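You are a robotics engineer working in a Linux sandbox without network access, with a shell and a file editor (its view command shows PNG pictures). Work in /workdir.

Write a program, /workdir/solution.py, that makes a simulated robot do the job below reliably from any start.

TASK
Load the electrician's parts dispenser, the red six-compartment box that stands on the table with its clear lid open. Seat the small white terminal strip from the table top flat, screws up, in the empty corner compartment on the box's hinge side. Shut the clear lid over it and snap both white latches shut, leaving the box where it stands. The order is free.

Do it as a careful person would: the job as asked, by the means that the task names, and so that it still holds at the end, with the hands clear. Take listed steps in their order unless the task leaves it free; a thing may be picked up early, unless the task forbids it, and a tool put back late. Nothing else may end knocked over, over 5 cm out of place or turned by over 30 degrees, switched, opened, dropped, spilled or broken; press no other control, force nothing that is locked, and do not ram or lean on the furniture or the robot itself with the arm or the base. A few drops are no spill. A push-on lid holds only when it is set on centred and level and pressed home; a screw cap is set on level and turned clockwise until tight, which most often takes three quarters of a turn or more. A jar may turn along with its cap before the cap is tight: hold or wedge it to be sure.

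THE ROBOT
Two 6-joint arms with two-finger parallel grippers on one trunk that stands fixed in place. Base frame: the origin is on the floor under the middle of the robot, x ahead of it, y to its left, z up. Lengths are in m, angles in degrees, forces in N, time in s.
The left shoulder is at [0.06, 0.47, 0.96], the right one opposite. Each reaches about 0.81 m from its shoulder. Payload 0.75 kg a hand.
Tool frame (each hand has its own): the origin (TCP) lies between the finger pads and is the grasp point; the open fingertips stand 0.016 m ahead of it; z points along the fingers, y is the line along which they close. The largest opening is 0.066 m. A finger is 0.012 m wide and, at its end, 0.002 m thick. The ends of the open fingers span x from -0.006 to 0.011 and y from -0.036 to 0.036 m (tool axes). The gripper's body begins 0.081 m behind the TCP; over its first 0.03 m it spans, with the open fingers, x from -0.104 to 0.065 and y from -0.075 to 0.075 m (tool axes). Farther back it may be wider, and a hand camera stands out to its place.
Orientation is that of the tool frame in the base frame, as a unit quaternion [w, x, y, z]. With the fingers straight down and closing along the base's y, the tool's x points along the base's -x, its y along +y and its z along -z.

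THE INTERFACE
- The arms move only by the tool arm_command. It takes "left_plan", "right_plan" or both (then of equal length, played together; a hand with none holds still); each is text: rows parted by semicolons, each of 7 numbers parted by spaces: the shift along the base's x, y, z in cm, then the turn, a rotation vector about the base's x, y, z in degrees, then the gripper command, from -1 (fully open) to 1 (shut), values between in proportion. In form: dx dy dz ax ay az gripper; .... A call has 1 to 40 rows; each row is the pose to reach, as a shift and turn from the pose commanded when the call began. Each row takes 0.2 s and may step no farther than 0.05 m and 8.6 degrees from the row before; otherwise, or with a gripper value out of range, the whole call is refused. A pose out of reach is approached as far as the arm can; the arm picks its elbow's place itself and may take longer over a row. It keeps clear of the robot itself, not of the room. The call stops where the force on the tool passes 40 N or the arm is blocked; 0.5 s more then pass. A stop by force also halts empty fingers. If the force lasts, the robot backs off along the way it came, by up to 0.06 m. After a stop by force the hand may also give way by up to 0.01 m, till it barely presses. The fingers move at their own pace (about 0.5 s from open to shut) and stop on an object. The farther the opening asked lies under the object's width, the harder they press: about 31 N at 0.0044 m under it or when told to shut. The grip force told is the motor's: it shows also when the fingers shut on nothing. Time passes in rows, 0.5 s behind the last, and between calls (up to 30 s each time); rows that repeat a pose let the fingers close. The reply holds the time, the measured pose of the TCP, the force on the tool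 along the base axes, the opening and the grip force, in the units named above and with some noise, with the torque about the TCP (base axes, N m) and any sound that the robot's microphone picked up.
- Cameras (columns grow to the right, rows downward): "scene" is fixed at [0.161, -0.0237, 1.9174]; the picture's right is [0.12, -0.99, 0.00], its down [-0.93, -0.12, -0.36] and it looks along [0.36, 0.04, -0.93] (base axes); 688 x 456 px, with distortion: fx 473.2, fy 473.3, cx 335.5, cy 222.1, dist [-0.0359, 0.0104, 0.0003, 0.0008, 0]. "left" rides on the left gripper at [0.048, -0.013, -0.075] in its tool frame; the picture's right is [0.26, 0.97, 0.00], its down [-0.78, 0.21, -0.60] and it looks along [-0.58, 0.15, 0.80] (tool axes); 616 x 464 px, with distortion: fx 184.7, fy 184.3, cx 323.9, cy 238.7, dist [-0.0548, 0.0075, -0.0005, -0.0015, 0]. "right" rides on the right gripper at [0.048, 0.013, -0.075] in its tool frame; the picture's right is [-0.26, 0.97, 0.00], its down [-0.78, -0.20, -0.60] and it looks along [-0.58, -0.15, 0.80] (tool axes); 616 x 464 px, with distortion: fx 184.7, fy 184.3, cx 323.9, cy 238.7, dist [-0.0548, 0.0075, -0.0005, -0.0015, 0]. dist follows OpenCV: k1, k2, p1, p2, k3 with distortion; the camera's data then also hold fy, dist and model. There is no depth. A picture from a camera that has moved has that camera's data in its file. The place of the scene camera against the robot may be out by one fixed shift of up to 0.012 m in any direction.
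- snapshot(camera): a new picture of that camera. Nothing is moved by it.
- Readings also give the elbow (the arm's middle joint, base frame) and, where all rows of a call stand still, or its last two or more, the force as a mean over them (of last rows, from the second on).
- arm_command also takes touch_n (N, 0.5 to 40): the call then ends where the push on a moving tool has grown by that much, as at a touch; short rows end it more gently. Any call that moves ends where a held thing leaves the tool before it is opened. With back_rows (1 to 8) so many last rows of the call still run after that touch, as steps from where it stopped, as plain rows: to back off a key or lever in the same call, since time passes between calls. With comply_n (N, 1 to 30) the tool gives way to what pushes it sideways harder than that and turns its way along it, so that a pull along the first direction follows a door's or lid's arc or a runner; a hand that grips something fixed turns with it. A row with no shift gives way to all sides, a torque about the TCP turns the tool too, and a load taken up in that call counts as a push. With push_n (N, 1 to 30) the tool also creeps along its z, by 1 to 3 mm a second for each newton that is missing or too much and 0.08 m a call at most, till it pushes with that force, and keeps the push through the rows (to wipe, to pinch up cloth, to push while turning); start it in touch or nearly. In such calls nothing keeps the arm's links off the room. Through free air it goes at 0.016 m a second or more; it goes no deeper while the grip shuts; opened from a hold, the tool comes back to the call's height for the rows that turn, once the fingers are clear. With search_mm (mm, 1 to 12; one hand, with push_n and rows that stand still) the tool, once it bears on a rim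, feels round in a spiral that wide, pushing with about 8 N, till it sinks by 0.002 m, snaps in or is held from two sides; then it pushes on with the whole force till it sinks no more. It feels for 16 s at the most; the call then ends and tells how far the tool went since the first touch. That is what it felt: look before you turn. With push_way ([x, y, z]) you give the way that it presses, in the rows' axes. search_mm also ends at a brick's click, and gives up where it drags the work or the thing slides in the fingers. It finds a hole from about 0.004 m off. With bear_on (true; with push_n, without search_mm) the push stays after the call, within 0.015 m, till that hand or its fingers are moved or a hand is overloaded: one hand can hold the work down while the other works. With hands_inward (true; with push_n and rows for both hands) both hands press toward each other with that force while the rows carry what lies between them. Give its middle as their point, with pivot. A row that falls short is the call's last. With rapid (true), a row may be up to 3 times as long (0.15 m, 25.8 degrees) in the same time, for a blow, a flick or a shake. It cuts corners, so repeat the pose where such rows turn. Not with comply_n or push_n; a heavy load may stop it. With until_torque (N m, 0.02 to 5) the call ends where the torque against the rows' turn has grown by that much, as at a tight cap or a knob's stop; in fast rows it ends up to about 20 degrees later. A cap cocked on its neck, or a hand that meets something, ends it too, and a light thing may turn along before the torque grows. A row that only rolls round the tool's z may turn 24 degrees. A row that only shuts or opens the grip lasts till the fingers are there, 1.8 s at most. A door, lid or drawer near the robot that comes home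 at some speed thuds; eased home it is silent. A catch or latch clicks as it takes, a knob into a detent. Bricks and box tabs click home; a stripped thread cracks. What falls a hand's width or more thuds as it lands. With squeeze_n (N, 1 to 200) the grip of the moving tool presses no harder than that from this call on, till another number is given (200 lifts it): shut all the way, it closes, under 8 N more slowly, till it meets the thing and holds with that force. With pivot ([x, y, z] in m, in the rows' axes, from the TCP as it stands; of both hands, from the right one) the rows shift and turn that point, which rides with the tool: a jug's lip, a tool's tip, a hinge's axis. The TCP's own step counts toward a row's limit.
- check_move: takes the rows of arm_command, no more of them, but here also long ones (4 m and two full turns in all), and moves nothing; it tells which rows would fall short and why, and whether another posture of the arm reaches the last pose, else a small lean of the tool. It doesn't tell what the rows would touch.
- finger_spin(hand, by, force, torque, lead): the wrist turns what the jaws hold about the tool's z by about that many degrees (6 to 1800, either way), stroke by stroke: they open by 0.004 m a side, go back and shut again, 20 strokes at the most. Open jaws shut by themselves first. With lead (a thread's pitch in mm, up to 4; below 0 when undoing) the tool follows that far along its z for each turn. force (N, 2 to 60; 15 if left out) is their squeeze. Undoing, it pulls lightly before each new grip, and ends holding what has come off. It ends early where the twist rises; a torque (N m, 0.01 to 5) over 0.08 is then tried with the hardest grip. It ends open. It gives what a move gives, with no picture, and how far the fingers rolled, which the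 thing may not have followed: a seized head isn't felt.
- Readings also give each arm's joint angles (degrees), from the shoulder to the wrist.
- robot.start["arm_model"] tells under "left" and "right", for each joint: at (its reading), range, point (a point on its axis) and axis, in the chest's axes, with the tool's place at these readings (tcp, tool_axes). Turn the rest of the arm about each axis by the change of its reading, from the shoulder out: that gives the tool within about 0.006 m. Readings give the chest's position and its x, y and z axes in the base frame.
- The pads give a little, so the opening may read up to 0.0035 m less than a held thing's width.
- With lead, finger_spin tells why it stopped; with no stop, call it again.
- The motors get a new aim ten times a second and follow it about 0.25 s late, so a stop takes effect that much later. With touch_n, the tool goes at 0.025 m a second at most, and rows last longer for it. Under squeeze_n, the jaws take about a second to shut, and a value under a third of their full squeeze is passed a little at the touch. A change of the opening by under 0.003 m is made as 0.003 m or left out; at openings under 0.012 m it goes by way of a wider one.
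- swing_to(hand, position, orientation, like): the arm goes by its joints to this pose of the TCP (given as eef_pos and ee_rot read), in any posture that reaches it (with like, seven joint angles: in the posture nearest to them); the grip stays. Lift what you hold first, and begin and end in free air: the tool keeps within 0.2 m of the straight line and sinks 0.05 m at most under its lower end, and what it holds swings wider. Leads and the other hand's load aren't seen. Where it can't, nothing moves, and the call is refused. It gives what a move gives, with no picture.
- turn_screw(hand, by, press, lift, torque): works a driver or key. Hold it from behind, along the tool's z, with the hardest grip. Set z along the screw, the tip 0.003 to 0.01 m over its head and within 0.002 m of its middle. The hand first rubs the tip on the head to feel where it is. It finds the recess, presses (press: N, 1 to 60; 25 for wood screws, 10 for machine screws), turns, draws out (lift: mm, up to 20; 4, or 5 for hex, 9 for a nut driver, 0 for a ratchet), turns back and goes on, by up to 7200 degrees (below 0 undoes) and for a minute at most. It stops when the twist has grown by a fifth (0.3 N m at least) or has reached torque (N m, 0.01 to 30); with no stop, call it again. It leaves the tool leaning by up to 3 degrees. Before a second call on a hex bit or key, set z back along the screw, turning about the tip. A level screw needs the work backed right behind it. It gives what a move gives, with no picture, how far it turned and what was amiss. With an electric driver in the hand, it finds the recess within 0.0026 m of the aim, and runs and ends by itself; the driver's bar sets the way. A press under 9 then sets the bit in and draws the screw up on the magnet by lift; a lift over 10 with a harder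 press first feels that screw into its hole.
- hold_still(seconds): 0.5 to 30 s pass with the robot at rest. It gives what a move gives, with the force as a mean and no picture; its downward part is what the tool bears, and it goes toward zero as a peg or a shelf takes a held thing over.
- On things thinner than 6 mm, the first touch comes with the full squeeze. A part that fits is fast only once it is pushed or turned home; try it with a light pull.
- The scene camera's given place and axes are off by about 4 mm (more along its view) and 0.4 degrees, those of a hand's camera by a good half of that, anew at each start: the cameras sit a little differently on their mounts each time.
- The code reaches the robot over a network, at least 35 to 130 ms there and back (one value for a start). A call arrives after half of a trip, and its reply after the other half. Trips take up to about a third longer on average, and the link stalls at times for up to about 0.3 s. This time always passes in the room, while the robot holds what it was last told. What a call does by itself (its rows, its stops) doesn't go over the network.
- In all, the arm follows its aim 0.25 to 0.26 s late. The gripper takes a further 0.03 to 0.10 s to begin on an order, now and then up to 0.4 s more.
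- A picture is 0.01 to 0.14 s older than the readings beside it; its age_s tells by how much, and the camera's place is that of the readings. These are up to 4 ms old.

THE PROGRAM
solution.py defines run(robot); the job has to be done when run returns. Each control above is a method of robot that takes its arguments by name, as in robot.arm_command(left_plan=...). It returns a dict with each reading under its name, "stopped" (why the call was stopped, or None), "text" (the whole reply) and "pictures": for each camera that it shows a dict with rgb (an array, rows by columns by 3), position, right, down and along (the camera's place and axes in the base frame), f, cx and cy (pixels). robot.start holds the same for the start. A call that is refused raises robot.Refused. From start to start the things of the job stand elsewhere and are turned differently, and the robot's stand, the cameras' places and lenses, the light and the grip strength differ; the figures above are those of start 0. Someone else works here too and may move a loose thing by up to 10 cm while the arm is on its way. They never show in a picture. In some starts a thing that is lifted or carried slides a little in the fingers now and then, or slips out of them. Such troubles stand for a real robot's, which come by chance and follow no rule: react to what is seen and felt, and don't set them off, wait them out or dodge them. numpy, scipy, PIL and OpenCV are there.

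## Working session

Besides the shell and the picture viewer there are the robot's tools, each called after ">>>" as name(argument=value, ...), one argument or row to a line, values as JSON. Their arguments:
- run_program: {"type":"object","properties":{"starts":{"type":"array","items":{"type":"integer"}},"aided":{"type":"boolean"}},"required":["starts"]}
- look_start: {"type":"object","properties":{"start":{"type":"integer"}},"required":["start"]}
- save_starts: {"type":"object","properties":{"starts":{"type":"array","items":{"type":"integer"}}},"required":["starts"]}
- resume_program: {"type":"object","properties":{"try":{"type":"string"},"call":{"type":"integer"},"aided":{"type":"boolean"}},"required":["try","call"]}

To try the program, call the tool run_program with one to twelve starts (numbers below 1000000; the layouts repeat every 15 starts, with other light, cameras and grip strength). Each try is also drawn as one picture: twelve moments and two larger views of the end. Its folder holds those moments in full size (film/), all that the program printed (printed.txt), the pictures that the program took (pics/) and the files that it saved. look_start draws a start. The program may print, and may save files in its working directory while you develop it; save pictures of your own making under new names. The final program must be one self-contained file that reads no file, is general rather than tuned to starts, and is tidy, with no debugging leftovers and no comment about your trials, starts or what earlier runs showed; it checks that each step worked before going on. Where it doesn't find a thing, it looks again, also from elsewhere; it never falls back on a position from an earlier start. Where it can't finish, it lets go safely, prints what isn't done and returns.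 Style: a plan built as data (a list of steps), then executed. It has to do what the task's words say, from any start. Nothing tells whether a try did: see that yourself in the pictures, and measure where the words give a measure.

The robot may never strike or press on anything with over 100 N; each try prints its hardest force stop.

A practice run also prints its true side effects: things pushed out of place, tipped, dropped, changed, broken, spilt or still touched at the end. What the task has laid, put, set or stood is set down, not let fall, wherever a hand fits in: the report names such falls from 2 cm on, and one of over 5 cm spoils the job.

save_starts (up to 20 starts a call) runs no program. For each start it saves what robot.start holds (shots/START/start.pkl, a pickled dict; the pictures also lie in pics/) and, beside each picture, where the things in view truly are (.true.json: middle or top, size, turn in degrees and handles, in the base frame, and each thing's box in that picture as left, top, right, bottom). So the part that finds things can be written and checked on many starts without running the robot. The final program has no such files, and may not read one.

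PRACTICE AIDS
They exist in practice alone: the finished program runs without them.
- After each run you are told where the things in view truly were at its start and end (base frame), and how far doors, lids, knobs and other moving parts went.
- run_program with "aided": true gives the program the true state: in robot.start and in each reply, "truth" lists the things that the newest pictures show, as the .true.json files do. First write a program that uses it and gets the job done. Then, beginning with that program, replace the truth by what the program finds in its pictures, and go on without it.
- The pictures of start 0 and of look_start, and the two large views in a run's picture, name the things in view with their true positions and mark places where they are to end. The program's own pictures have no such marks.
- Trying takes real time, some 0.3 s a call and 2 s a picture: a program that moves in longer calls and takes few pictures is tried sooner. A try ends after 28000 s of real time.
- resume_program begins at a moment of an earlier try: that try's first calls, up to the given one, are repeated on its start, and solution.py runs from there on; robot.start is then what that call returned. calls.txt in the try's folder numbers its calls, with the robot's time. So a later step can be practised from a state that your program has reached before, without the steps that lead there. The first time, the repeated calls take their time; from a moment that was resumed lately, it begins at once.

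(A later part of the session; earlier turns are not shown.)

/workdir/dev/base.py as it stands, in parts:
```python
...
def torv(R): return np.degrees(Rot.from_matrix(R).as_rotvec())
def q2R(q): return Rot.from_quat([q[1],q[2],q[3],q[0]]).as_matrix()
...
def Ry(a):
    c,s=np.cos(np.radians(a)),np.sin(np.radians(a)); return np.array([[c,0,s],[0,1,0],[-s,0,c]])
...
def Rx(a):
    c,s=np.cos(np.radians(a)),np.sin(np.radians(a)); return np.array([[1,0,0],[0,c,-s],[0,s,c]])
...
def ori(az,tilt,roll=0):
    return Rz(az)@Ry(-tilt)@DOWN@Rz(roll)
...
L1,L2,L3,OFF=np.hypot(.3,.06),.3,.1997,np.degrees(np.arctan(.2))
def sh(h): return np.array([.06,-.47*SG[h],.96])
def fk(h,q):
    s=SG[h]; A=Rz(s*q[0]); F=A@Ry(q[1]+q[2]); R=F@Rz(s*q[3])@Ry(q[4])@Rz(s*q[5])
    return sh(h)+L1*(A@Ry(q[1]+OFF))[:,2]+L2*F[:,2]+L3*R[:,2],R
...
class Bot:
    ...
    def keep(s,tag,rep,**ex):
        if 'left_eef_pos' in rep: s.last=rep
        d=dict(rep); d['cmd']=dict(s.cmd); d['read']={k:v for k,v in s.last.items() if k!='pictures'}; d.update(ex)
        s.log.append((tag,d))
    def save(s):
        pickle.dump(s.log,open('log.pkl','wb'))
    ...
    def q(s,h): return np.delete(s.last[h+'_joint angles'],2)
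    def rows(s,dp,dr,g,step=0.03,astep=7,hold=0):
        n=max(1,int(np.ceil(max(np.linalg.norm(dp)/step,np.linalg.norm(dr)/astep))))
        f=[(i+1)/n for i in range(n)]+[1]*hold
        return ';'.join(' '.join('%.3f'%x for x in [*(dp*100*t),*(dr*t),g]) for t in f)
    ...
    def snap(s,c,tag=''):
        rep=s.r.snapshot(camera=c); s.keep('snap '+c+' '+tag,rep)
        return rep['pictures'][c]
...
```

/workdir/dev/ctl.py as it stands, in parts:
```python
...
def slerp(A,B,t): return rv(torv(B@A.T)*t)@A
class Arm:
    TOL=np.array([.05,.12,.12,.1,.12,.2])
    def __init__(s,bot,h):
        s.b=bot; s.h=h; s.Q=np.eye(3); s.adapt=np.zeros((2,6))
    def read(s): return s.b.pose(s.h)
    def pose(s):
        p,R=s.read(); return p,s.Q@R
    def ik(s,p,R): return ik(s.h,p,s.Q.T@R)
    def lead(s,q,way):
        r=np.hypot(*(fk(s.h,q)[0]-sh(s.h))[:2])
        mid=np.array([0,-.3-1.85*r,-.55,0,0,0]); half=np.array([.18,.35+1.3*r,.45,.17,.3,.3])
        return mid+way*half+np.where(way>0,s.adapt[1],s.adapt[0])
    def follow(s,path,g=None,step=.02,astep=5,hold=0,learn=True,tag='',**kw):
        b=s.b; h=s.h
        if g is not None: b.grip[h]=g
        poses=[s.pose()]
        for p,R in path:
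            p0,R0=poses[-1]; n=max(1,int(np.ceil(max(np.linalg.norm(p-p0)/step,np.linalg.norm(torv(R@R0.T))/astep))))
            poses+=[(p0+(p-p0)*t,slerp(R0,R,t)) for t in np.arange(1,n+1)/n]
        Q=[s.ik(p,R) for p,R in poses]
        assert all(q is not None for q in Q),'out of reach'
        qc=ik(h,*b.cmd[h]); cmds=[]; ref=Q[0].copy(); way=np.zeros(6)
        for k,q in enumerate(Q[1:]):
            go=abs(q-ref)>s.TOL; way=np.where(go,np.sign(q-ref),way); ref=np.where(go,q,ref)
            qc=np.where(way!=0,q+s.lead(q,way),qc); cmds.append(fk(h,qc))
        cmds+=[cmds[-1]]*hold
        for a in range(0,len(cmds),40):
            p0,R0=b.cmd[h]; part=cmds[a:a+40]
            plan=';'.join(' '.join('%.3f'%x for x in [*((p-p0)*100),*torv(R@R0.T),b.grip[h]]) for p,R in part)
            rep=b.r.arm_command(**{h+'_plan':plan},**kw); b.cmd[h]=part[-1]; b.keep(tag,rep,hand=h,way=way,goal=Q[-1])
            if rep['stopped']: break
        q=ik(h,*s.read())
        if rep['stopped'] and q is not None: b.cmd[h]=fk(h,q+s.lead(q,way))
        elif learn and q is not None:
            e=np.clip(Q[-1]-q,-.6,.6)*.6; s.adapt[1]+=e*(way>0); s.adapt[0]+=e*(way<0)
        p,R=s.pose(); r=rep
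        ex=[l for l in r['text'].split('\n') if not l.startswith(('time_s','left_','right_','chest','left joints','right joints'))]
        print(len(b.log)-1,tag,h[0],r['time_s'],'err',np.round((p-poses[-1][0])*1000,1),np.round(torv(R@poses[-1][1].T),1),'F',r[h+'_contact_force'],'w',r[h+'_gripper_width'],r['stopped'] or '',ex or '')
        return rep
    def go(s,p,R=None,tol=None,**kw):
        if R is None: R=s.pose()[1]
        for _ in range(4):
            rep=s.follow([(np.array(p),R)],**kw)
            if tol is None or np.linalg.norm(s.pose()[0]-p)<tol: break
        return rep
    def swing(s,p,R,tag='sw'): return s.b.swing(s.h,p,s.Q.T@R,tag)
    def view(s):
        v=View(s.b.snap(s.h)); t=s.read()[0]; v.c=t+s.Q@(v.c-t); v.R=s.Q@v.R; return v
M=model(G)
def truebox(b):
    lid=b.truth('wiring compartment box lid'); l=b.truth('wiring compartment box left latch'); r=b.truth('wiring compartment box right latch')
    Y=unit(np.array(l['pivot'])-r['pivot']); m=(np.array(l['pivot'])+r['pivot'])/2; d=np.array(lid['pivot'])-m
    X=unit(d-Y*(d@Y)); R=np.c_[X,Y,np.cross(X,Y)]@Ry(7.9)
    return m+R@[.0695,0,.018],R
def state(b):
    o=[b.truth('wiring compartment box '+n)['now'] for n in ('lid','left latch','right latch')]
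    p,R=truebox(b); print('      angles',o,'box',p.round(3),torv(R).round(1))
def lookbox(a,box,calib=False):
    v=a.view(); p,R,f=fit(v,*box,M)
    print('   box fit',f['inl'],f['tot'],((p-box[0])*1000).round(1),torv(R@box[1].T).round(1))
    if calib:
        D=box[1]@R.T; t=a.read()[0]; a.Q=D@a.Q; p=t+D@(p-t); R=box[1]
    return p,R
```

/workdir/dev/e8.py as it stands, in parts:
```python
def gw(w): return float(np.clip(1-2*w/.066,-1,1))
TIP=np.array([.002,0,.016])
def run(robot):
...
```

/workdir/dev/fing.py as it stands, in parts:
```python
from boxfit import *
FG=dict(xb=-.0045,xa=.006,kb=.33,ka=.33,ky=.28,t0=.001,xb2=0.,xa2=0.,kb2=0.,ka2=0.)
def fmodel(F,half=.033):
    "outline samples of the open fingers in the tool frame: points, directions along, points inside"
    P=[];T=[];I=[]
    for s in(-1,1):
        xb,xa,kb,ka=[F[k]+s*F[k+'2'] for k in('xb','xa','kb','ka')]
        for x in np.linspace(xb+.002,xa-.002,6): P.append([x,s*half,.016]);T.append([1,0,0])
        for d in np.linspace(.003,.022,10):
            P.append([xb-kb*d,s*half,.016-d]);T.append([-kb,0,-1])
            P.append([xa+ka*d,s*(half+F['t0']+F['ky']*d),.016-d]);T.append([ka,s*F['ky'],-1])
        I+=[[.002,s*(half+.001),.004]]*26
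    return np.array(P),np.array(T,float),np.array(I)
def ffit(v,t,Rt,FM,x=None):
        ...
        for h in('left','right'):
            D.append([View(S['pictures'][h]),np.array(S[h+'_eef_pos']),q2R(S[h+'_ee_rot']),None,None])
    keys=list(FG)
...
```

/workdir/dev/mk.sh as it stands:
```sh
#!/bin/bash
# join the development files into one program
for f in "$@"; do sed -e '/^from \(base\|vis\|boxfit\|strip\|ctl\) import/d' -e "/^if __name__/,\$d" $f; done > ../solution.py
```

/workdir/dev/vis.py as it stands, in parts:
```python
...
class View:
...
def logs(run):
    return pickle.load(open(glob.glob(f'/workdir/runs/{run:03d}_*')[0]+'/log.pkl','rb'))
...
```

View /tmp/m.png

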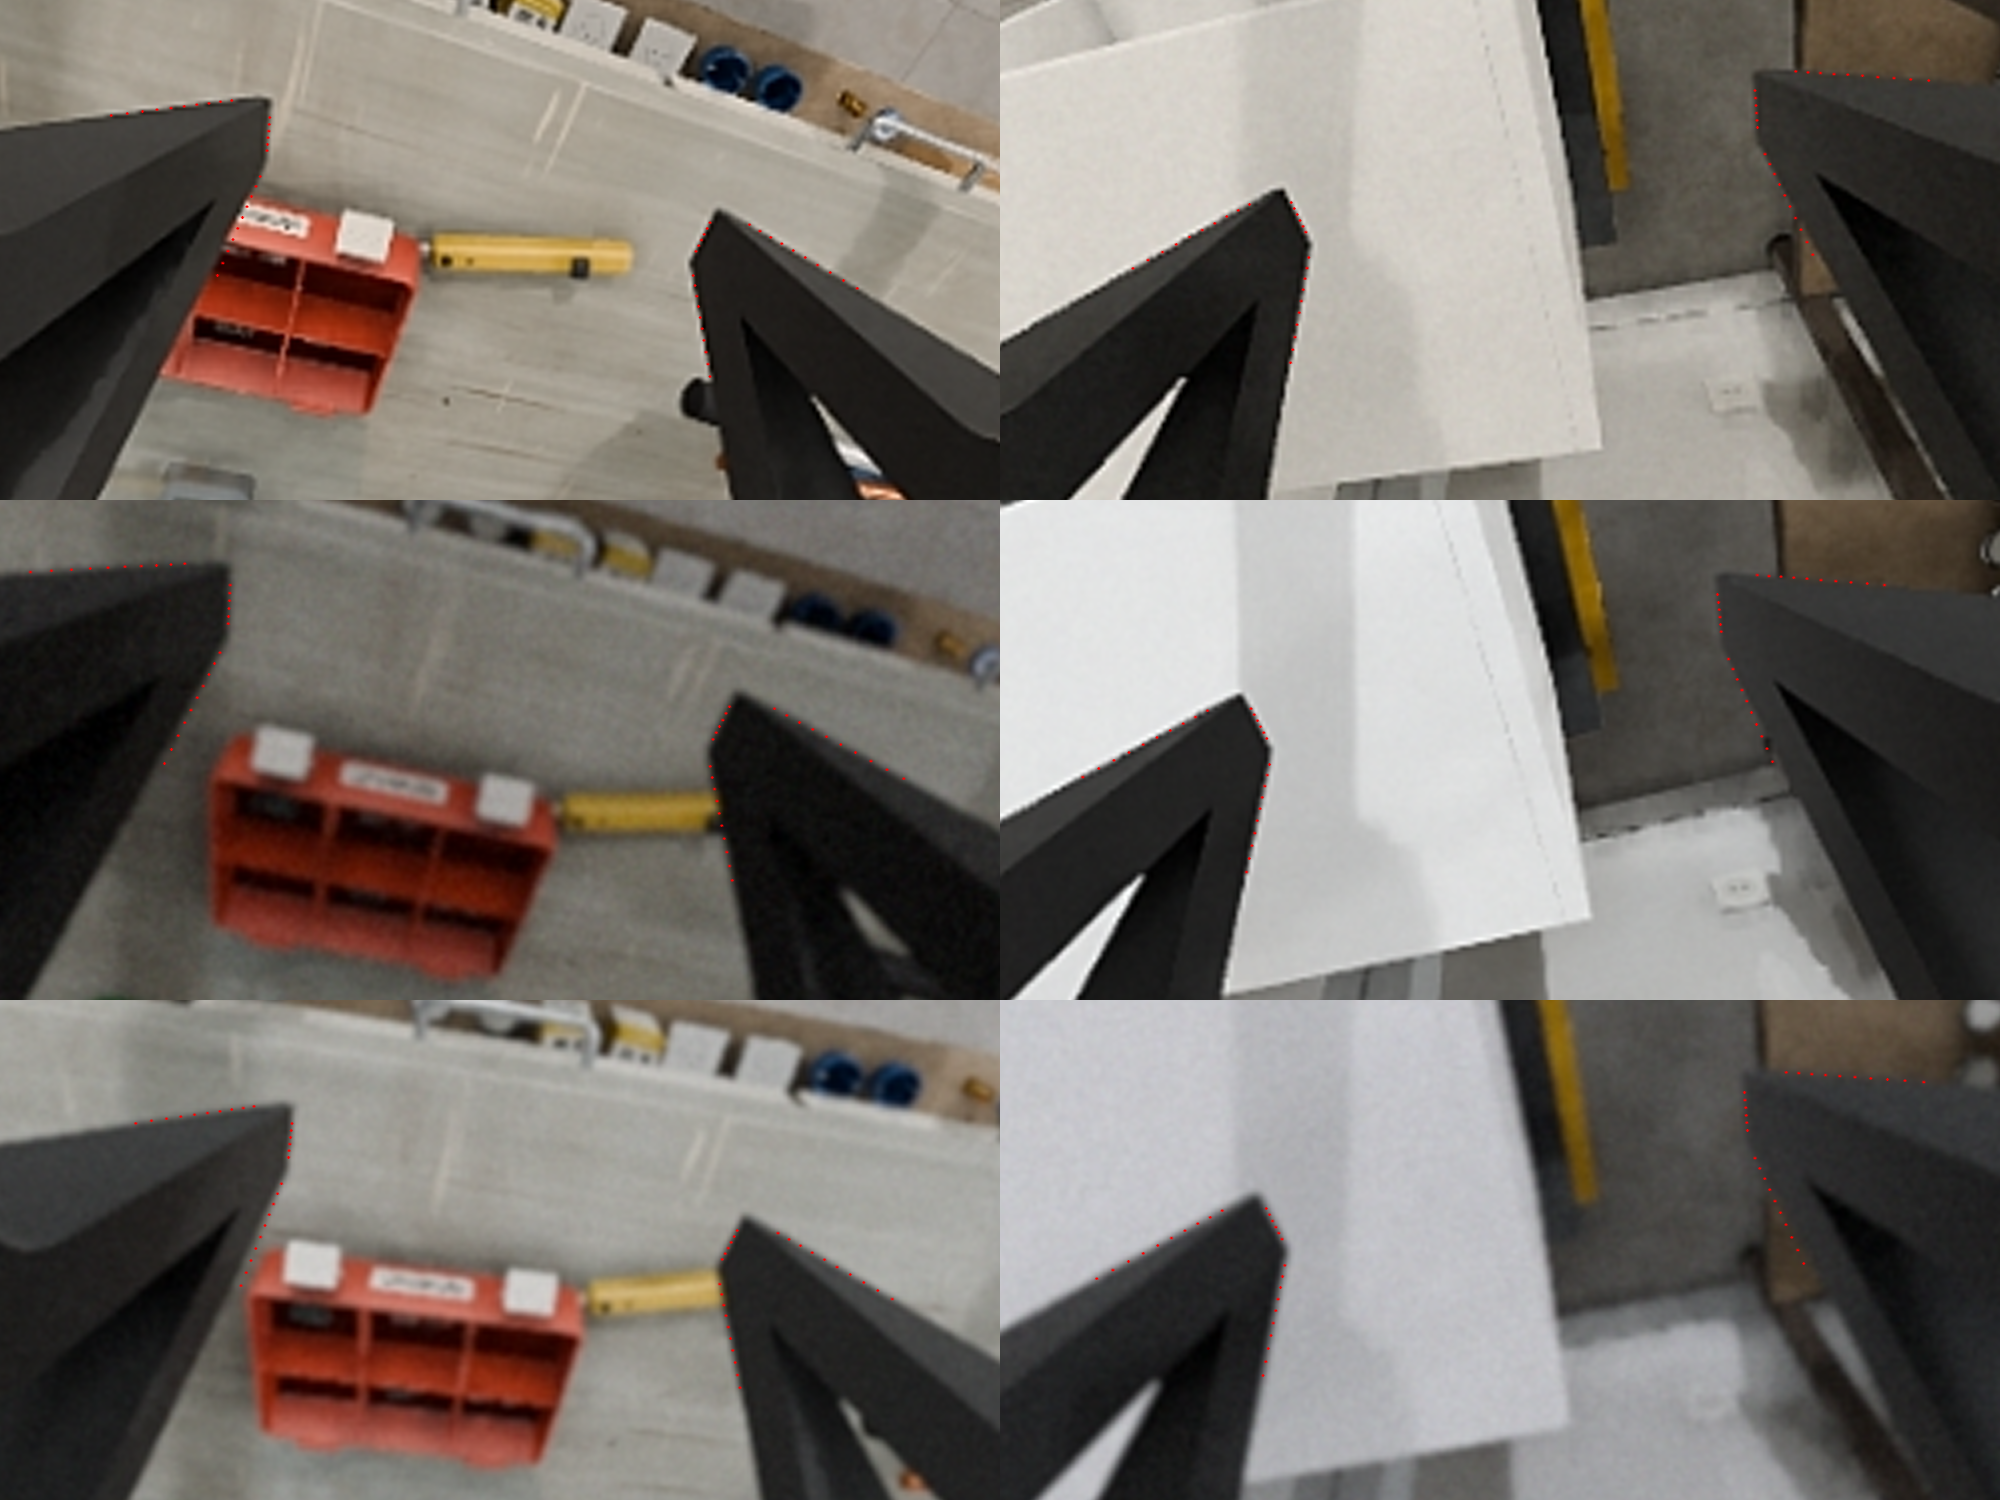

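```bash
cd /workdir/dev; python3 - <<'E'
s=open('fing.py').read()
s=s.replace("FG=dict(xb=-.0045,xa=.006,kb=.33,ka=.33,ky=.28,t0=.001,xb2=0.,xa2=0.,kb2=0.,ka2=0.)","FG=dict(xb=-.002,xa=.0074,kb=.3,ka=.25,ky=.35,t0=.003,kin=.08,tb=0.)")
s=s.replace("xb,xa,kb,ka=[F[k]+s*F[k+'2'] for k in('xb','xa','kb','ka')]","xb,xa,kb,ka=[F[k] for k in('xb','xa','kb','ka')]")
s=s.replace("P.append([xb-kb*d,s*half,.016-d]);T.append([-kb,0,-1])","P.append([xb-kb*d,s*(half+F['tb']+F['kin']*d),.016-d]);T.append([-kb,s*F['kin'],-1])")
open('fing.py','w').write(s)
E
time python3 fing.py
```

```text
{'xb': -0.00201, 'xa': 0.00714, 'kb': 0.36799, 'ka': 0.20896, 'ky': 0.41794, 't0': 0.004, 'kin': 0.10438, 'tb': -7e-05}
{'xb': -0.00216, 'xa': 0.007, 'kb': 0.3673, 'ka': 0.20956, 'ky': 0.40361, 't0': 0.00423, 'kin': 0.10262, 'tb': -2e-05}
{'xb': -0.00217, 'xa': 0.00701, 'kb': 0.36734, 'ka': 0.20952, 'ky': 0.40377, 't0': 0.0042, 'kin': 0.10265, 'tb': -2e-05}
{'xb': -0.00217, 'xa': 0.007, 'kb': 0.36596, 'ka': 0.21023, 'ky': 0.4012, 't0': 0.00424, 'kin': 0.10175, 'tb': -1e-05}
[ 2.  -1.1 -6.5] 49 47 0.07
[-3.2  2.1 -1.3] 51 50 0.11
[-0.7 -1.6  0.3] 52 52 0.16
[ 0.1 -0.2  1.9] 50 49 0.07
[ 1.9  1.  -2.1] 49 45 0.14
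[0.6 1.4 1.4] 42 38 0.1
[ 0.3  2.3 -1.6] 52 52 0.04
[ 1.7  2.4 -1.1] 40 32 0.23
[2.7 0.5 6.5] 52 50 0.11
[ 3.   0.8 -0.2] 47 43 0.12
[-2.4 -2.1 -5. ] 52 52 0.14
[-0.4  1.3  2.5] 45 41 0.16
[ 0.8 -3.   8.2] 52 50 0.09
[ 1.4 -0.9 -4. ] 43 31 0.15
[-2.2  1.9  1. ] 52 51 0.13
[-0.4 -0.7 -0. ] 46 43 0.08
[-0.4 -1.7 -4.1] 49 47 0.11
[1.8 0.7 2.1] 45 43 0.08
[ 0.2 -2.8  3.3] 51 48 0.18
[-0.8 -1.7  4.9] 43 41 0.13
[-0.6  3.6  4.2] 51 47 0.1
[ 1.3  0.5 -6.2] 41 28 0.19
[-0.6 -2.9 -0.4] 51 48 0.12
[-0.  -1.5 -2.4] 51 48 0.24
[-0.4 -1.4  1.9] 52 49 0.09
[1.6 0.8 3.6] 49 40 0.18
[ 2.8 -1.5  2. ] 52 50 0.11
[-1.3 -3.3 -4. ] 51 50 0.16
[-0.5 -0.4 -0.9] 49 47 0.16
[-0.5  0.5  1.6] 51 49 0.09
[0.2623 0.1291 0.741 ] [-0.1325  0.2885 -0.1568] [2.5553 1.6443 2.9431]
real	0m32.422s
user	0m29.598s
sys	0m6.755s
```

```bash
cd /workdir/dev; python3 - <<'E'
s=open('fing.py').read()
s=s.replace("FG=dict(xb=-.002,xa=.0074,kb=.3,ka=.25,ky=.35,t0=.003,kin=.08,tb=0.)","FG=dict(xb=-.0022,xa=.007,kb=.366,ka=.21,ky=.4,t0=.0042,kin=.102,tb=0.)")
open('fing.py','w').write(s)
s=open('ctl.py').read()
s=s.replace("from boxfit import *","from fing import *")
s=s.replace("s.adapt=np.zeros((2,6))","s.adapt=np.zeros((2,6)); s.mount=np.zeros(3)")
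s=s.replace("""    def view(s):
        v=View(s.b.snap(s.h)); t=s.read()[0]; v.c=t+s.Q@(v.c-t); v.R=s.Q@v.R; return v""","""    def view(s,mount=False):
        v=View(s.b.snap(s.h)); t,Rt=s.read()
        if mount:
            x,f=ffit(v,t,Rt,fmodel(FG)); s.mount=Rt.T@x; print('   mount',(s.mount*1000).round(1),(abs(f['r'])<.5).sum())
        v.c=t+s.Q@(v.c+Rt@s.mount-t); v.R=s.Q@v.R; return v""")
s=s.replace("def lookbox(a,box,calib=False):\n    v=a.view();","def lookbox(a,box,calib=False):\n    v=a.view(calib and a.b.grip[a.h]==-1);")
s+='''def gw(w): return float(np.clip(1-2*w/.066,-1,1))
'''
open('ctl.py','w').write(s)
E
sed -i 's/strip\\|ctl/strip\\|fing\\|ctl/' mk.sh; cat mk.sh
cat > e9.py <<'E'
def run(robot):
    b=Bot(robot); a=Arm(b,'left'); b.grip['left']=1
    try:
        box=truebox(b); state(b)
        pB,RB=box
        Rt=ori(-8,45,180)
        a.swing(pB+[-.14,-.04,.09],Rt); a.go(*a.pose(),g=-1,hold=3)
        pB,RB=box=lookbox(a,box,True)
        for y in (-.062,):
            def at(ang,v,u,tip,dz=0): 
                p=pB+RB@(np.array([-.0705,y,-.018+dz])+Ry(-ang)@[v,0,u]); return p-Rt@tip,Rt
            T=np.array([.008,0,.011])
            p,R=at(70,-.015,.027,T); a.go(p+[-.025,0,.03],R,g=1,tag='pre',tol=.002); pB,RB=box=lookbox(a,box)
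            a.follow([(p+[-.015,0,0],R),at(70,-.015,.027,T)],tag='near',step=.005); pB,RB=box=lookbox(a,box); state(b)
            for ang in (55,45,35,28,22,16,12,8,4,0):
                a.go(*at(ang,-.015,.024,T),tag='a%d'%ang,step=.003,learn=False); state(b)
                if ang in (45,22,0): b.snap('left')
            p,R=a.pose(); a.go(p+[-.02,0,.03],tag='up'); state(b); b.snap('left')
    finally: b.save()
E
./mk.sh base.py vis.py boxfit.py fing.py ctl.py e9.py
```

```text
#!/bin/bash
# join the development files into one program
for f in "$@"; do sed -e '/^from \(base\|vis\|boxfit\|strip\|fing\|ctl\) import/d' -e "/^if __name__/,\$d" $f; done > ../solution.py
```

>>> resume_program(
  try="runs/007_start0",
  call=16,
  aided=true,
)

```text
start 0: the program ran to its end; ended at 43 s after 23 calls; force stops 0; side effects: none; picture: runs/011_start0/film.png
truly, at the start (base frame, m): terminal strip middle [0.432, -0.13, 0.887], turned -64.0 degrees; empty corner of the wiring compartment box top [0.616, 0.059, 0.888], turned -90.0 degrees; wiring compartment box lid middle [0.67, 0.124, 0.995], turned to 91.9 degrees (shut 0.0, open 92.0); wiring compartment box left latch middle [0.498, 0.185, 0.928], turned to 45.5 degrees (shut 0.0, open 80.0); wiring compartment box right latch middle [0.499, 0.061, 0.928], turned to 45.3 degrees (shut 0.0, open 80.0); voltage pen switch middle [0.498, 0.322, 0.903], slid to 0.0 (shut 0.0, open 0.01); voltage pen middle [0.51, 0.281, 0.889], turned -74.0 degrees; cartridge fuse middle [0.548, 0.126, 0.899], turned -87.0 degrees; wire connector middle [0.553, 0.055, 0.9], turned -97.0 degrees; wiring compartment box middle [0.583, 0.124, 0.908], turned -90.0 degrees; cartridge fuse middle [0.617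, 0.186, 0.892], turned -88.0 degrees; wire connector middle [0.617, 0.12, 0.893], turned -86.0 degrees
truly, at the end (base frame, m): terminal strip middle [0.432, -0.13, 0.887], turned -64.0 degrees; empty corner of the wiring compartment box top [0.62, 0.057, 0.886], turned -89.0 degrees; wiring compartment box lid middle [0.583, 0.119, 0.931], turned to -0.0 degrees (shut 0.0, open 92.0); wiring compartment box left latch middle [0.496, 0.179, 0.922], turned to 45.7 degrees (shut 0.0, open 80.0); wiring compartment box right latch middle [0.504, 0.055, 0.921], turned to 23.2 degrees (shut 0.0, open 80.0); wire connector middle [0.556, 0.051, 0.891], turned -96.0 degrees; cartridge fuse middle [0.55, 0.123, 0.894], turned -86.0 degrees; wiring compartment box middle [0.584, 0.12, 0.907], turned -89.0 degrees; wire connector middle [0.619, 0.118, 0.895], turned -85.0 degrees; cartridge fuse middle [0.618, 0.184, 0.898], turned -86.0 degrees; voltage pen middle [0.51, 0.28, 0.892], turned -74.0 degrees; socket parts drawer middle [0.574, 0.157, 0.749], slid to 0.0 (shut 0.0, open 0.372); voltage pen switch middle [0.498, 0.321, 0.908], slid to 0.0 (shut 0.0, open 0.01); cross-line laser switch middle [0.835, 0.128, 0.975], slid to 0.0 (shut 0.0, open 0.024); cross-line laser middle [0.85, 0.12, 0.925], turned -90.0 degrees; insulating tape middle [0.84, -0.06, 0.889], turned -90.0 degrees
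truly, parts that move: wiring compartment box lid turns from 0 (shut) to 92 (open) degrees: 91.9 at the start, -0 to 91.9 on the way, -0 at the end; wiring compartment box left latch turns from 0 (shut) to 80 (open) degrees: 45.5 at the start, 45.5 to 45.7 on the way, 45.7 at the end; wiring compartment box right latch turns from 0 (shut) to 80 (open) degrees: 45.3 at the start, 23.2 to 45.3 on the way, 23.2 at the end; voltage pen switch slides from 0 (shut) to 10 (open) mm: 0 at the start, 0 to 0 on the way, 0 at the end; socket parts drawer slides from 0 (shut) to 372 (open) mm: 0 at the start, 0 to 0 on the way, 0 at the end; pipe bender lever turns from 0 (shut) to 100 (open) degrees: 0 at the start, 0 to 0 on the way, 0 at the end; last length of the pipe in the bender turns from 0 (shut) to 30 (open) degrees: 0 at the start, 0 to 0 on the way, 0 at the end; cross-line laser switch slides from 0 (shut) to 24 (open) mm: 0 at the start, 0 to 0 on the way, 0 at the end
      angles [-0.0, 45.5, 45.3] box [0.582 0.12  0.927] [3.2 0.  0. ]
1 sw l t 23.1 [0.44, 0.084, 1.0092] lag [-1.5  4.  -8.3] F [-9.1, 14.1, -1.8] w 0.0 q [  56.8   18.3   85.8  -42.1   52.6 -111.3]  
2  l 24.9 err [ 0.2 -1.3 -0.4] [ 0.2 -0.2 -0.4] F [-7.3, 11.0, -2.2] w 0.0655  
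   mount [ 3.6  0.4 -6. ] 48
   box fit 146 212 [ -5.9   9.9 -12.9] [ 0.2  2.6 -0.2]
4 pre l 27.3 err [-0.9 -1.7  2.1] [-0.3  0.2  0.2] F [0.7, -1.5, 6.3] w 0.0  
5 pre l 28.1 err [ 0.  -1.  -0.3] [-0.4  0.3  0.1] F [0.3, -2.8, 4.7] w 0.0  
   box fit 92 123 [1.4 2.6 2.2] [ 0.2 -0.4  0.9]
7 near l 31.2 err [ 0.6 -2.   0.5] [-0.1  0.2  0.1] F [-10.0, 11.7, 2.0] w 0.0  
   box fit 62 98 [-0.   0.7  0.9] [-0.1 -0.3  0.2]
      angles [-0.0, 45.5, 45.3] box [0.582 0.12  0.927] [3.2 0.  0. ]
9 a55 l 32.7 err [ 0.3  0.3 -1.8] [0.2 0.2 0.3] F [3.0, -5.8, -5.3] w 0.0  
      angles [-0.0, 45.5, 45.3] box [0.582 0.12  0.927] [3.2 0.  0. ]
10 a45 l 33.8 err [-0.4  0.6 -2.6] [0.3 0.4 0.2] F [0.5, -0.8, -8.4] w 0.0  
      angles [-0.0, 45.6, 45.3] box [0.582 0.121 0.927] [2.3 1.6 0.5]
12 a35 l 35.0 err [-0.1  0.2 -2.6] [ 0.2  0.  -0.2] F [1.0, -1.8, -8.4] w 0.0  
      angles [-0.0, 45.6, 45.2] box [0.584 0.121 0.928] [1.8 3.4 0.5]
13 a28 l 36.0 err [-1.   0.6 -3.1] [ 0.2  0.  -0.1] F [-0.7, 0.0, -9.1] w 0.0  
      angles [-0.0, 45.6, 45.1] box [0.585 0.121 0.928] [0.9 4.3 0.5]
14 a22 l 37.2 err [-1.1  0.5 -3.2] [ 0.2  0.  -0.2] F [-0.1, 0.3, -8.5] w 0.0  
      angles [-0.0, 45.6, 45.1] box [0.586 0.122 0.928] [0.4 5.3 0.9]
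16 a16 l 38.4 err [-1.4  0.3 -2.8] [ 0.1  0.  -0.2] F [-0.4, -1.9, -7.9] w 0.0  
      angles [-0.0, 45.6, 43.0] box [0.587 0.122 0.928] [-0.   5.5  0.9]
17 a12 l 39.4 err [-1.7  0.5 -2.5] [ 0.1  0.  -0.1] F [-0.9, -1.1, -9.3] w 0.0  
      angles [-0.0, 45.6, 39.6] box [0.587 0.122 0.928] [-0.   5.5  0.9]
18 a8 l 40.4 err [-2.4  1.6 -2.1] [0.4 0.2 0.1] F [-9.6, 12.2, -0.4] w 0.0  
      angles [-0.0, 45.6, 35.6] box [0.587 0.123 0.928] [-0.1  5.5  1.4]
19 a4 l 41.3 err [-1.9  0.6 -0.9] [0.2 0.  0.2] F [-10.9, 12.9, 0.3] w 0.0  
      angles [-0.0, 45.6, 29.5] box [0.587 0.123 0.928] [-0.1  5.5  1.4]
20 a0 l 42.3 err [-1.5 -0.4 -1. ] [ 0.2  0.  -0.1] F [-11.3, 12.1, 0.8] w 0.0  
      angles [-0.0, 45.6, 27.1] box [0.588 0.122 0.928] [-0.1  5.5  1.4]
22 up l 43.4 err [-0.2  1.  -2. ] [0.4 0.4 0.3] F [10.9, -13.9, -3.7] w 0.0  
      angles [-0.0, 45.7, 23.2] box [0.584 0.119 0.927] [3.2 0.1 1.8]
```

```bash
cd /workdir/dev; cat > an9.py <<'E'
from vis import *
def jac(h,q):
    p,R=fk(h,q); J=np.zeros((6,6))
    for k in range(6):
        e=np.zeros(6); e[k]=.01; a,B=fk(h,q+e); J[:,k]=np.r_[a-p,np.radians(torv(B@R.T))]/np.radians(.01)
    return J
E=[];T=[];RR=[]
for run in(7,8,9,10,11):
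    for tag,d in logs(run):
        if 'goal' in d and not d['stopped']:
            h=d['hand']; q=ik(h,np.array(d[h+'_eef_pos']),q2R(d[h+'_ee_rot'])); qc=ik(h,*d['cmd'][h])
            E.append(qc-q); T.append(jac(h,q).T@np.r_[d[h+'_contact_force'],d[h+'_torque']]); w=fk(h,q); RR.append([np.hypot(*(w[0]-sh(h))[:2]),np.sin(np.radians(q[1]+OFF)),np.sin(np.radians(q[1]+q[2])),np.hypot(*w[1][:2,2])])
E=np.array(E);T=np.array(T);RR=np.array(RR)
import matplotlib; matplotlib.use('Agg'); import matplotlib.pyplot as plt
f,ax=plt.subplots(2,3,figsize=(15,9))
for k in range(6):
    ax.flat[k].scatter(E[:,k],T[:,k],c=RR[:,0]); ax.flat[k].grid()
    A=np.c_[E[:,k],np.ones(len(E)),RR[:,1:]]; c=np.linalg.lstsq(A,T[:,k],rcond=None)[0]; print(k,c,np.std(A@c-T[:,k]))
plt.savefig('/tmp/m.png')
E
python3 an9.py
```

```text
Traceback (most recent call last):
  File "/workdir/dev/an9.py", line 14, in <module>
    import matplotlib; matplotlib.use('Agg'); import matplotlib.pyplot as plt
    ^^^^^^^^^^^^^^^^^
ModuleNotFoundError: No module named 'matplotlib'
```

View /tmp/m.png

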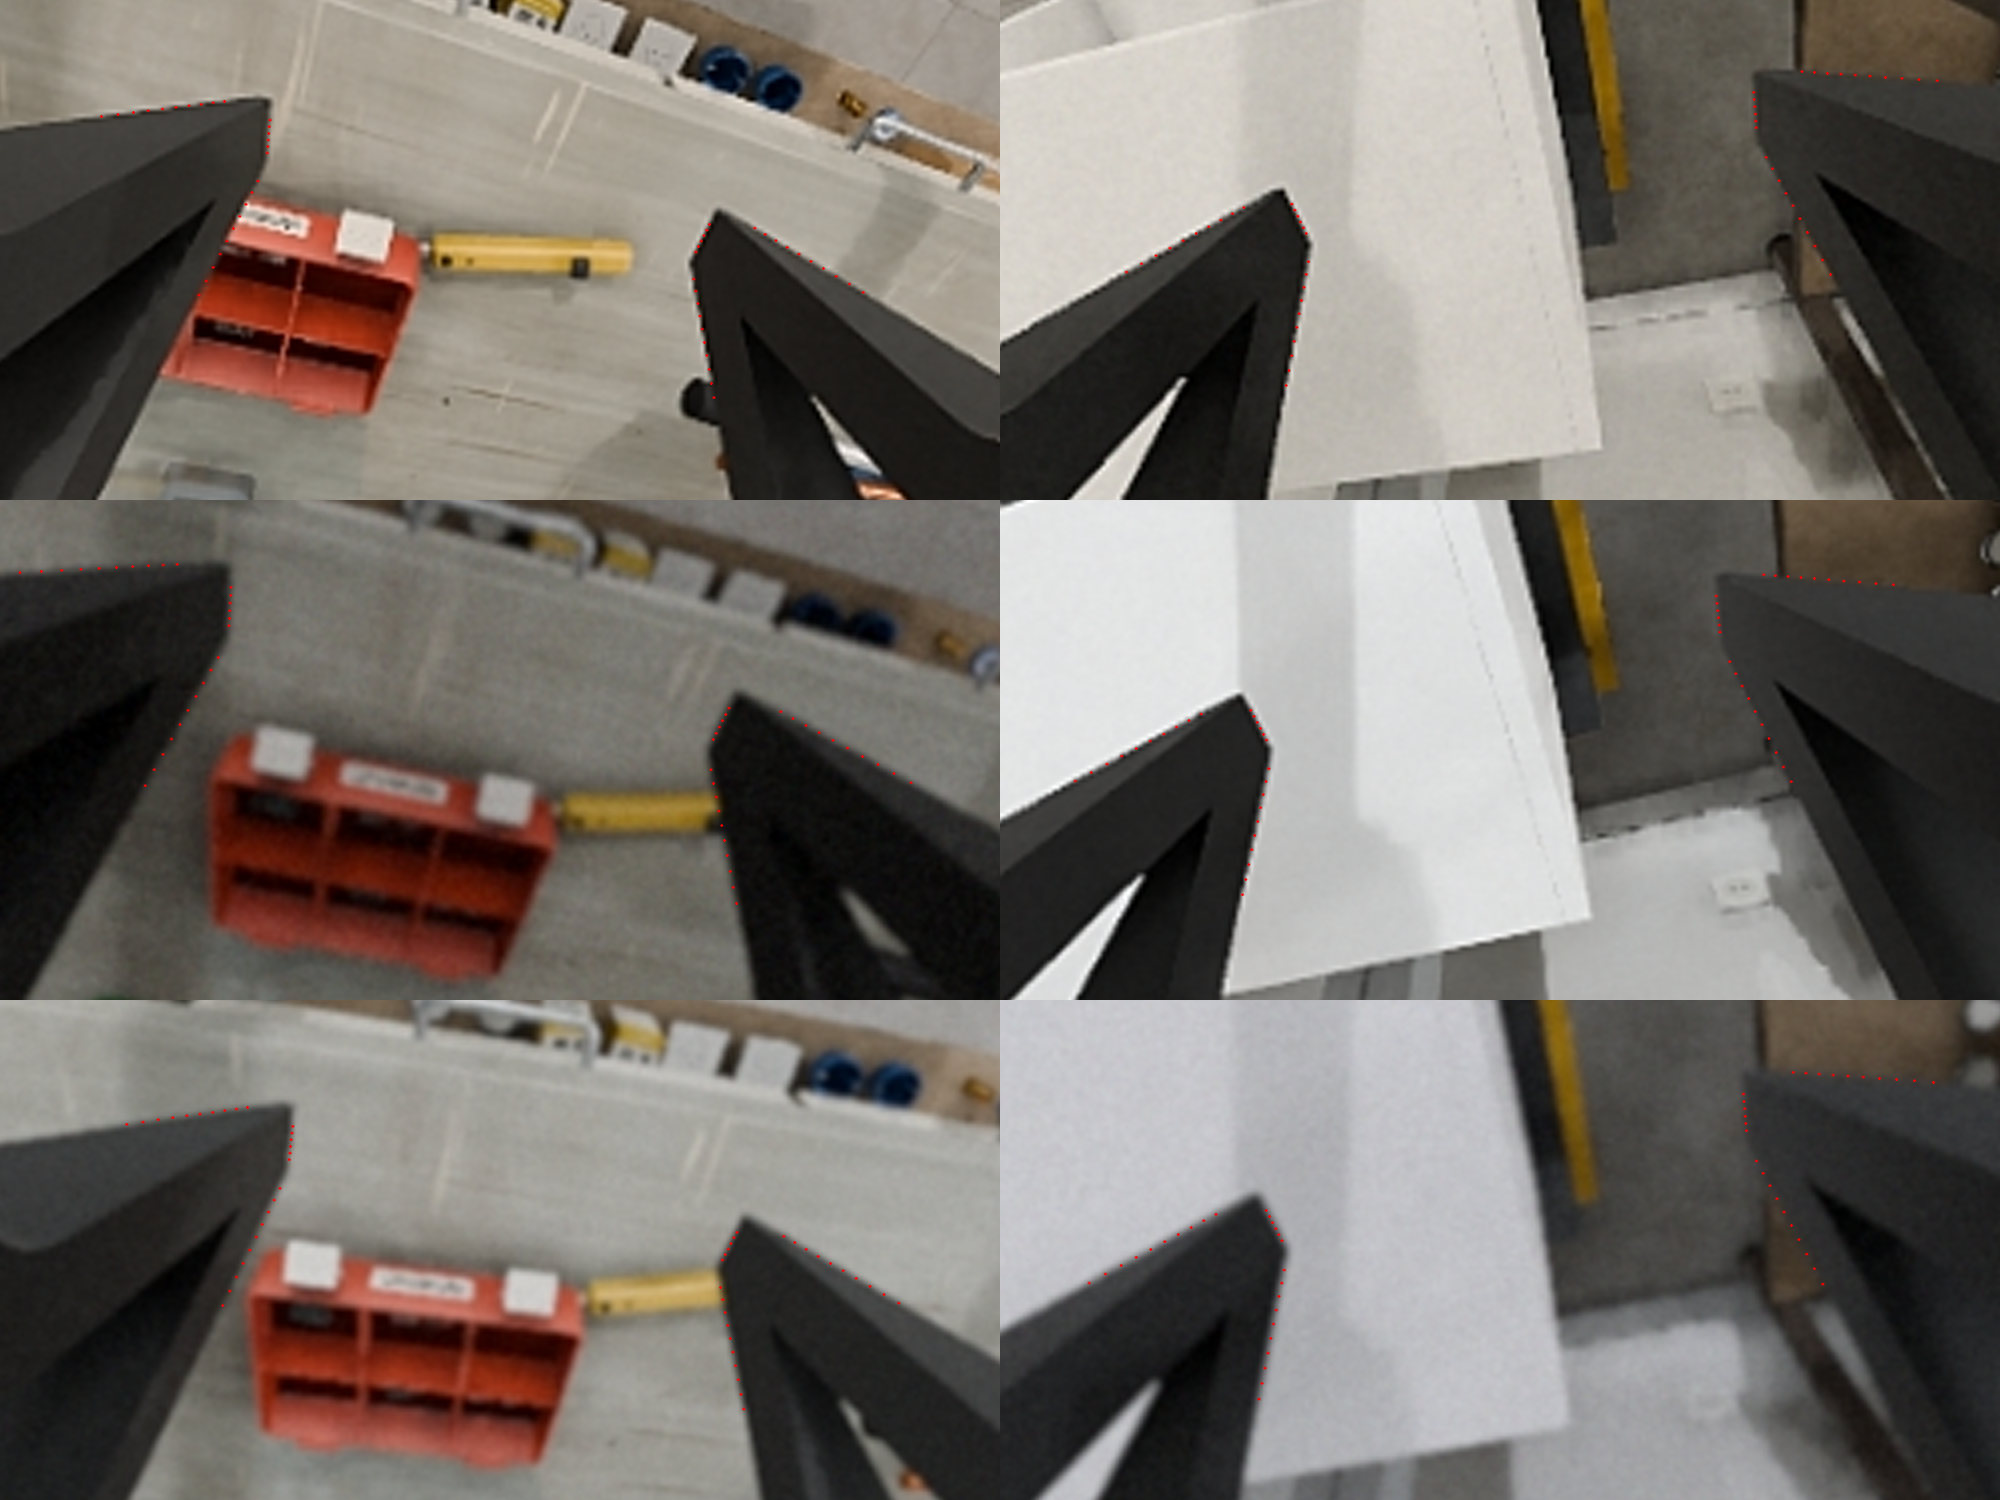

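```bash
cd /workdir/dev; sed -i '/matplotlib/d;/plt\./d;/ax.flat/d' an9.py; cat >> an9.py <<'E'
    print('   range',E[:,k].min().round(2),E[:,k].max().round(2),T[:,k].min().round(2),T[:,k].max().round(2),np.corrcoef(E[:,k],T[:,k])[0,1].round(3))
print(len(E)); print(np.c_[E[-14:],T[-14:]].round(2))
E
python3 an9.py
```

```text
0 [-0.7801 -2.3232 -0.5962  3.7931 -2.1431] 1.2771986458722813
   range -0.48 0.36 -5.24 4.27 -0.182
1 [-1.565   3.2292  0.9156 -2.1899 -3.6979] 1.373616888683285
   range -2.96 0.08 -3.33 5.03 -0.696
2 [-4.4254  8.2666  4.7394 -7.388  -7.3906] 1.4862945664389864
   range -1.49 0.49 -4.43 5.19 -0.825
3 [ 0.3473  5.9307  1.1325 -5.989  -1.0121] 0.3362160268792527
   range -1.03 0.9 -0.91 0.94 0.2
4 [  0.5171   4.8837   6.0397  -1.0829 -10.0428] 1.7514842543745204
   range -0.82 0.77 -4.56 4.32 0.069
5 [ 0.0581 -0.0036  0.0157  0.0214 -0.038 ] 0.05510177868891127
   range -0.85 1.11 -0.11 0.13 0.361
84
[[ 0.03 -0.22  0.35 -0.73 -0.68  0.45 -0.01 -3.23 -2.48 -0.49 -0.13  0.1 ]
 [-0.12 -0.34  0.37 -1.03 -0.37  0.45  0.69 -2.38 -2.13 -0.31 -0.35  0.06]
 [-0.17 -0.53 -0.32 -0.43 -0.69  0.2  -1.    0.01  3.91  0.52  2.65 -0.04]
 [-0.16 -2.74 -0.44 -0.28  0.03 -0.09  0.89  2.87  0.32  0.41 -0.64  0.1 ]
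 [-0.11 -2.75 -0.44 -0.62 -0.07  0.29  0.36  4.42  2.51  0.57 -0.21 -0.05]
 [-0.16 -2.64 -0.85  0.1   0.54 -0.13  0.5   4.54  2.38  0.53 -0.23 -0.1 ]
 [-0.23 -2.56 -1.11  0.27  0.57 -0.5   0.48  4.89  3.17  0.77  0.02 -0.02]
 [-0.23 -2.52 -1.15  0.27  0.63 -0.4   0.15  4.58  2.95  0.64  0.06 -0.05]
 [-0.24 -2.47 -1.21  0.21  0.72 -0.4   1.19  4.23  2.35  0.63 -0.34 -0.1 ]
 [-0.28 -2.44 -1.27  0.24  0.66 -0.54  1.07  5.03  3.1   0.83 -0.16 -0.07]
 [-0.3  -0.27 -1.18 -0.12  0.1  -0.21 -1.04  0.56  4.08  0.53  2.25 -0.09]
 [-0.37 -0.32 -0.99  0.14 -0.05 -0.52 -1.07  0.35  4.31  0.75  2.64  0.05]
 [-0.34 -0.43 -0.82  0.01 -0.01 -0.2  -0.74  0.24  4.2   0.62  2.77 -0.03]
 [ 0.11 -2.68  0.49 -0.5  -0.23  0.24  1.44  1.72 -3.27 -0.44 -3.08 -0.05]]
```

```bash
cd /workdir/dev; python3 - <<'E'
s=open('ctl.py').read()
s=s.replace("class Arm:","""def jac(h,q):
    p=fk(h,q)[0]; return np.stack([(fk(h,q+e*.01)[0]-p)/np.radians(.01) for e in np.eye(6)],1)
STIFF=np.array([4,4,4,1,1.5,1])
class Arm:""")
s=s.replace("s.mount=np.zeros(3)","s.mount=np.zeros(3); s.load=np.zeros(6)")
s=s.replace("""    def follow(s,path,g=None,step=.02,astep=5,hold=0,learn=True,tag='',**kw):""","""    def rows(s,path,press=0,tag='',**kw):
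        "one row for each (position, rotation, opening)"
        b=s.b; h=s.h; qc=ik(h,*b.cmd[h])-s.load; ref=s.ik(*s.pose()); way=np.zeros(6); p0,R0=b.cmd[h]; out=[]; l0=s.load
        for k,(p,R,w) in enumerate(path):
            q=s.ik(p,R); go=abs(q-ref)>s.TOL; way=np.where(go,np.sign(q-ref),way); ref=np.where(go,q,ref)
            qc=np.where(way!=0,q+s.lead(q,way),qc); l=-press*jac(h,q)[2]/STIFF; s.load=l0+(l-l0)*min(1,(k+1)/min(3,len(path))); b.cmd[h]=pc,Rc=fk(h,qc+s.load); b.grip[h]=gw(w)
            out.append(' '.join('%.3f'%x for x in [*((pc-p0)*100),*torv(Rc@R0.T),b.grip[h]]))
        r=b.r.arm_command(**{h+'_plan':';'.join(out)},**kw); b.keep(tag,r,hand=h)
        a,B=s.pose(); ex=[l for l in r['text'].split('\\n') if not l.startswith(('time_s','left_','right_','chest','left joints','right joints'))]
        print(len(b.log)-1,tag,h[0],r['time_s'],'err',np.round((a-p)*1000,1),np.round(torv(B@R.T),1),'dq',(qc+s.load-s.ik(a,B)).round(1),'F',r[h+'_contact_force'],'w',r[h+'_gripper_width'],r[h+'_gripper_force'],r['stopped'] or '',ex or '')
        return r
    def follow(s,path,g=None,step=.02,astep=5,hold=0,learn=True,tag='',**kw):""")
s=s.replace("qc=ik(h,*b.cmd[h]); cmds=[]","qc=ik(h,*b.cmd[h])-s.load; s.load=np.zeros(6); cmds=[]")
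open('ctl.py','w').write(s)
E
cat > e10.py <<'E'
R0=np.array([[0,-1,0],[-1,0,0],[0,0,-1.]]).T
def run(robot):
    b=Bot(robot); a=Arm(b,'left'); b.grip['left']=1
    try:
        box=truebox(b); state(b)
        pB,RB=box
        def at(y,phi,w,x=-.044,z=.003,back=0):
            R=RB@Ry(-phi)@Rx(-27)@R0
            return pB+RB@[x,y,z]-R@[-.002,-w/2,.016+back],R,w
        a.swing(*at(-.04,25,.066,back=.08)[:2]); a.go(*a.pose(),g=-1,hold=3)
        pB,RB=box=lookbox(a,box,True)
        for y in (-.062,.062):
            a.go(*at(y,25,.066,back=.04)[:2],tag='pre'); pB,RB=box=lookbox(a,box)
            a.go(*at(y,25,.066,back=.008)[:2],tag='near',step=.006); pB,RB=box=lookbox(a,box); state(b)
            a.rows([at(y,25,.066,back=k) for k in(.005,.002,0)],tag='on'); state(b)
            for N in(3,6):
                a.rows([at(y,25,.066)]*3,press=N,tag='N%d'%N); state(b)
            b.snap('left')
            for phi,w in((25,.058),(21,.055),(17,.052),(14,.049),(12,.046),(10,.043),(9,.040),(8,.037),(8,.034)):
                a.rows([at(y,phi,w)]*2,press=6 if w>.05 else 10,tag='w%g'%w); state(b)
                if w in(.052,.043,.034): b.snap('left')
            a.rows([at(y,8,.034)]*3,tag='unload')
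            a.rows([at(y,8,.05,x=-.040,back=k) for k in(.003,.006,.01,.02,.03,.04)],tag='off'); state(b); b.snap('left')
            b.grip['left']=-1
    finally: b.save()
E
./mk.sh base.py vis.py boxfit.py fing.py ctl.py e10.py
python3 - <<'E'
from ctl import *
R0=np.array([[0,-1,0],[-1,0,0],[0,0,-1.]]).T
for bx in(.535,.585):
  for by in(.074,.224):
    for y in(-.062,.062):
      for phi,w,back in((25,.066,.08),(25,.066,0),(8,.037,0),(8,.05,.04)):
        R=Ry(-phi)@Rx(-27)@R0; p=np.array([bx-.044,by+y,.93])-R@[-.002,-w/2,.016+back]; q=ik('left',p,R); print(bx,by,y,phi,q.round(0) if q is not None else None)
E
```

```text
0.535 0.074 -0.062 25 [ 48.  17.  87.   2.  40. 131.]
0.535 0.074 -0.062 25 [ 49.  30.  80.   2.  34. 131.]
0.535 0.074 -0.062 8 [ 43.  38.  60.  17.  59. 125.]
0.535 0.074 -0.062 8 [ 43.  32.  64.  17.  61. 126.]
0.535 0.074 0.062 25 [ 35.   2. 108.  16.  36. 109.]
0.535 0.074 0.062 25 [ 37.  15. 104.  18.  27. 107.]
0.535 0.074 0.062 8 [ 32.  22.  86.  24.  52. 108.]
0.535 0.074 0.062 8 [ 30.  17.  88.  23.  57. 109.]
0.535 0.224 -0.062 25 [ 31.  -1. 111.  19.  36. 103.]
0.535 0.224 -0.062 25 [ 34.  12. 107.  22.  27. 101.]
0.535 0.224 -0.062 8 [ 29.  20.  90.  25.  52. 104.]
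0.535 0.224 -0.062 8 [ 27.  14.  91.  24.  57. 105.]
0.535 0.224 0.062 25 [ 10.  -9. 120.  33.  44.  75.]
0.535 0.224 0.062 25 [ 15.   4. 119.  39.  32.  70.]
0.535 0.224 0.062 8 [ 13.  12. 102.  30.  56.  86.]
0.535 0.224 0.062 8 [ 11.   7. 102.  29.  61.  87.]
0.585 0.074 -0.062 25 [ 44.  24.  77.   6.  44. 125.]
0.585 0.074 -0.062 25 [ 44.  36.  68.   5.  40. 125.]
0.585 0.074 -0.062 8 [ 40.  49.  39.  17.  69. 125.]
0.585 0.074 -0.062 8 [ 39.  42.  45.  17.  70. 124.]
0.585 0.074 0.062 25 [ 31.   9.  98.  18.  39. 104.]
0.585 0.074 0.062 25 [ 33.  22.  93.  20.  32. 103.]
0.585 0.074 0.062 8 [ 29.  31.  73.  23.  59. 108.]
0.585 0.074 0.062 8 [ 27.  25.  75.  23.  62. 108.]
0.585 0.224 -0.062 25 [ 27.   7. 101.  21.  40.  99.]
0.585 0.224 -0.062 25 [30. 19. 97. 23. 32. 97.]
0.585 0.224 -0.062 8 [ 26.  28.  77.  25.  58. 104.]
0.585 0.224 -0.062 8 [ 25.  23.  78.  24.  62. 104.]
0.585 0.224 0.062 25 [  9.   0. 110.  33.  46.  74.]
0.585 0.224 0.062 25 [ 13.  12. 108.  37.  36.  71.]
0.585 0.224 0.062 8 [11. 21. 89. 29. 60. 87.]
0.585 0.224 0.062 8 [ 9. 16. 89. 28. 65. 88.]
```

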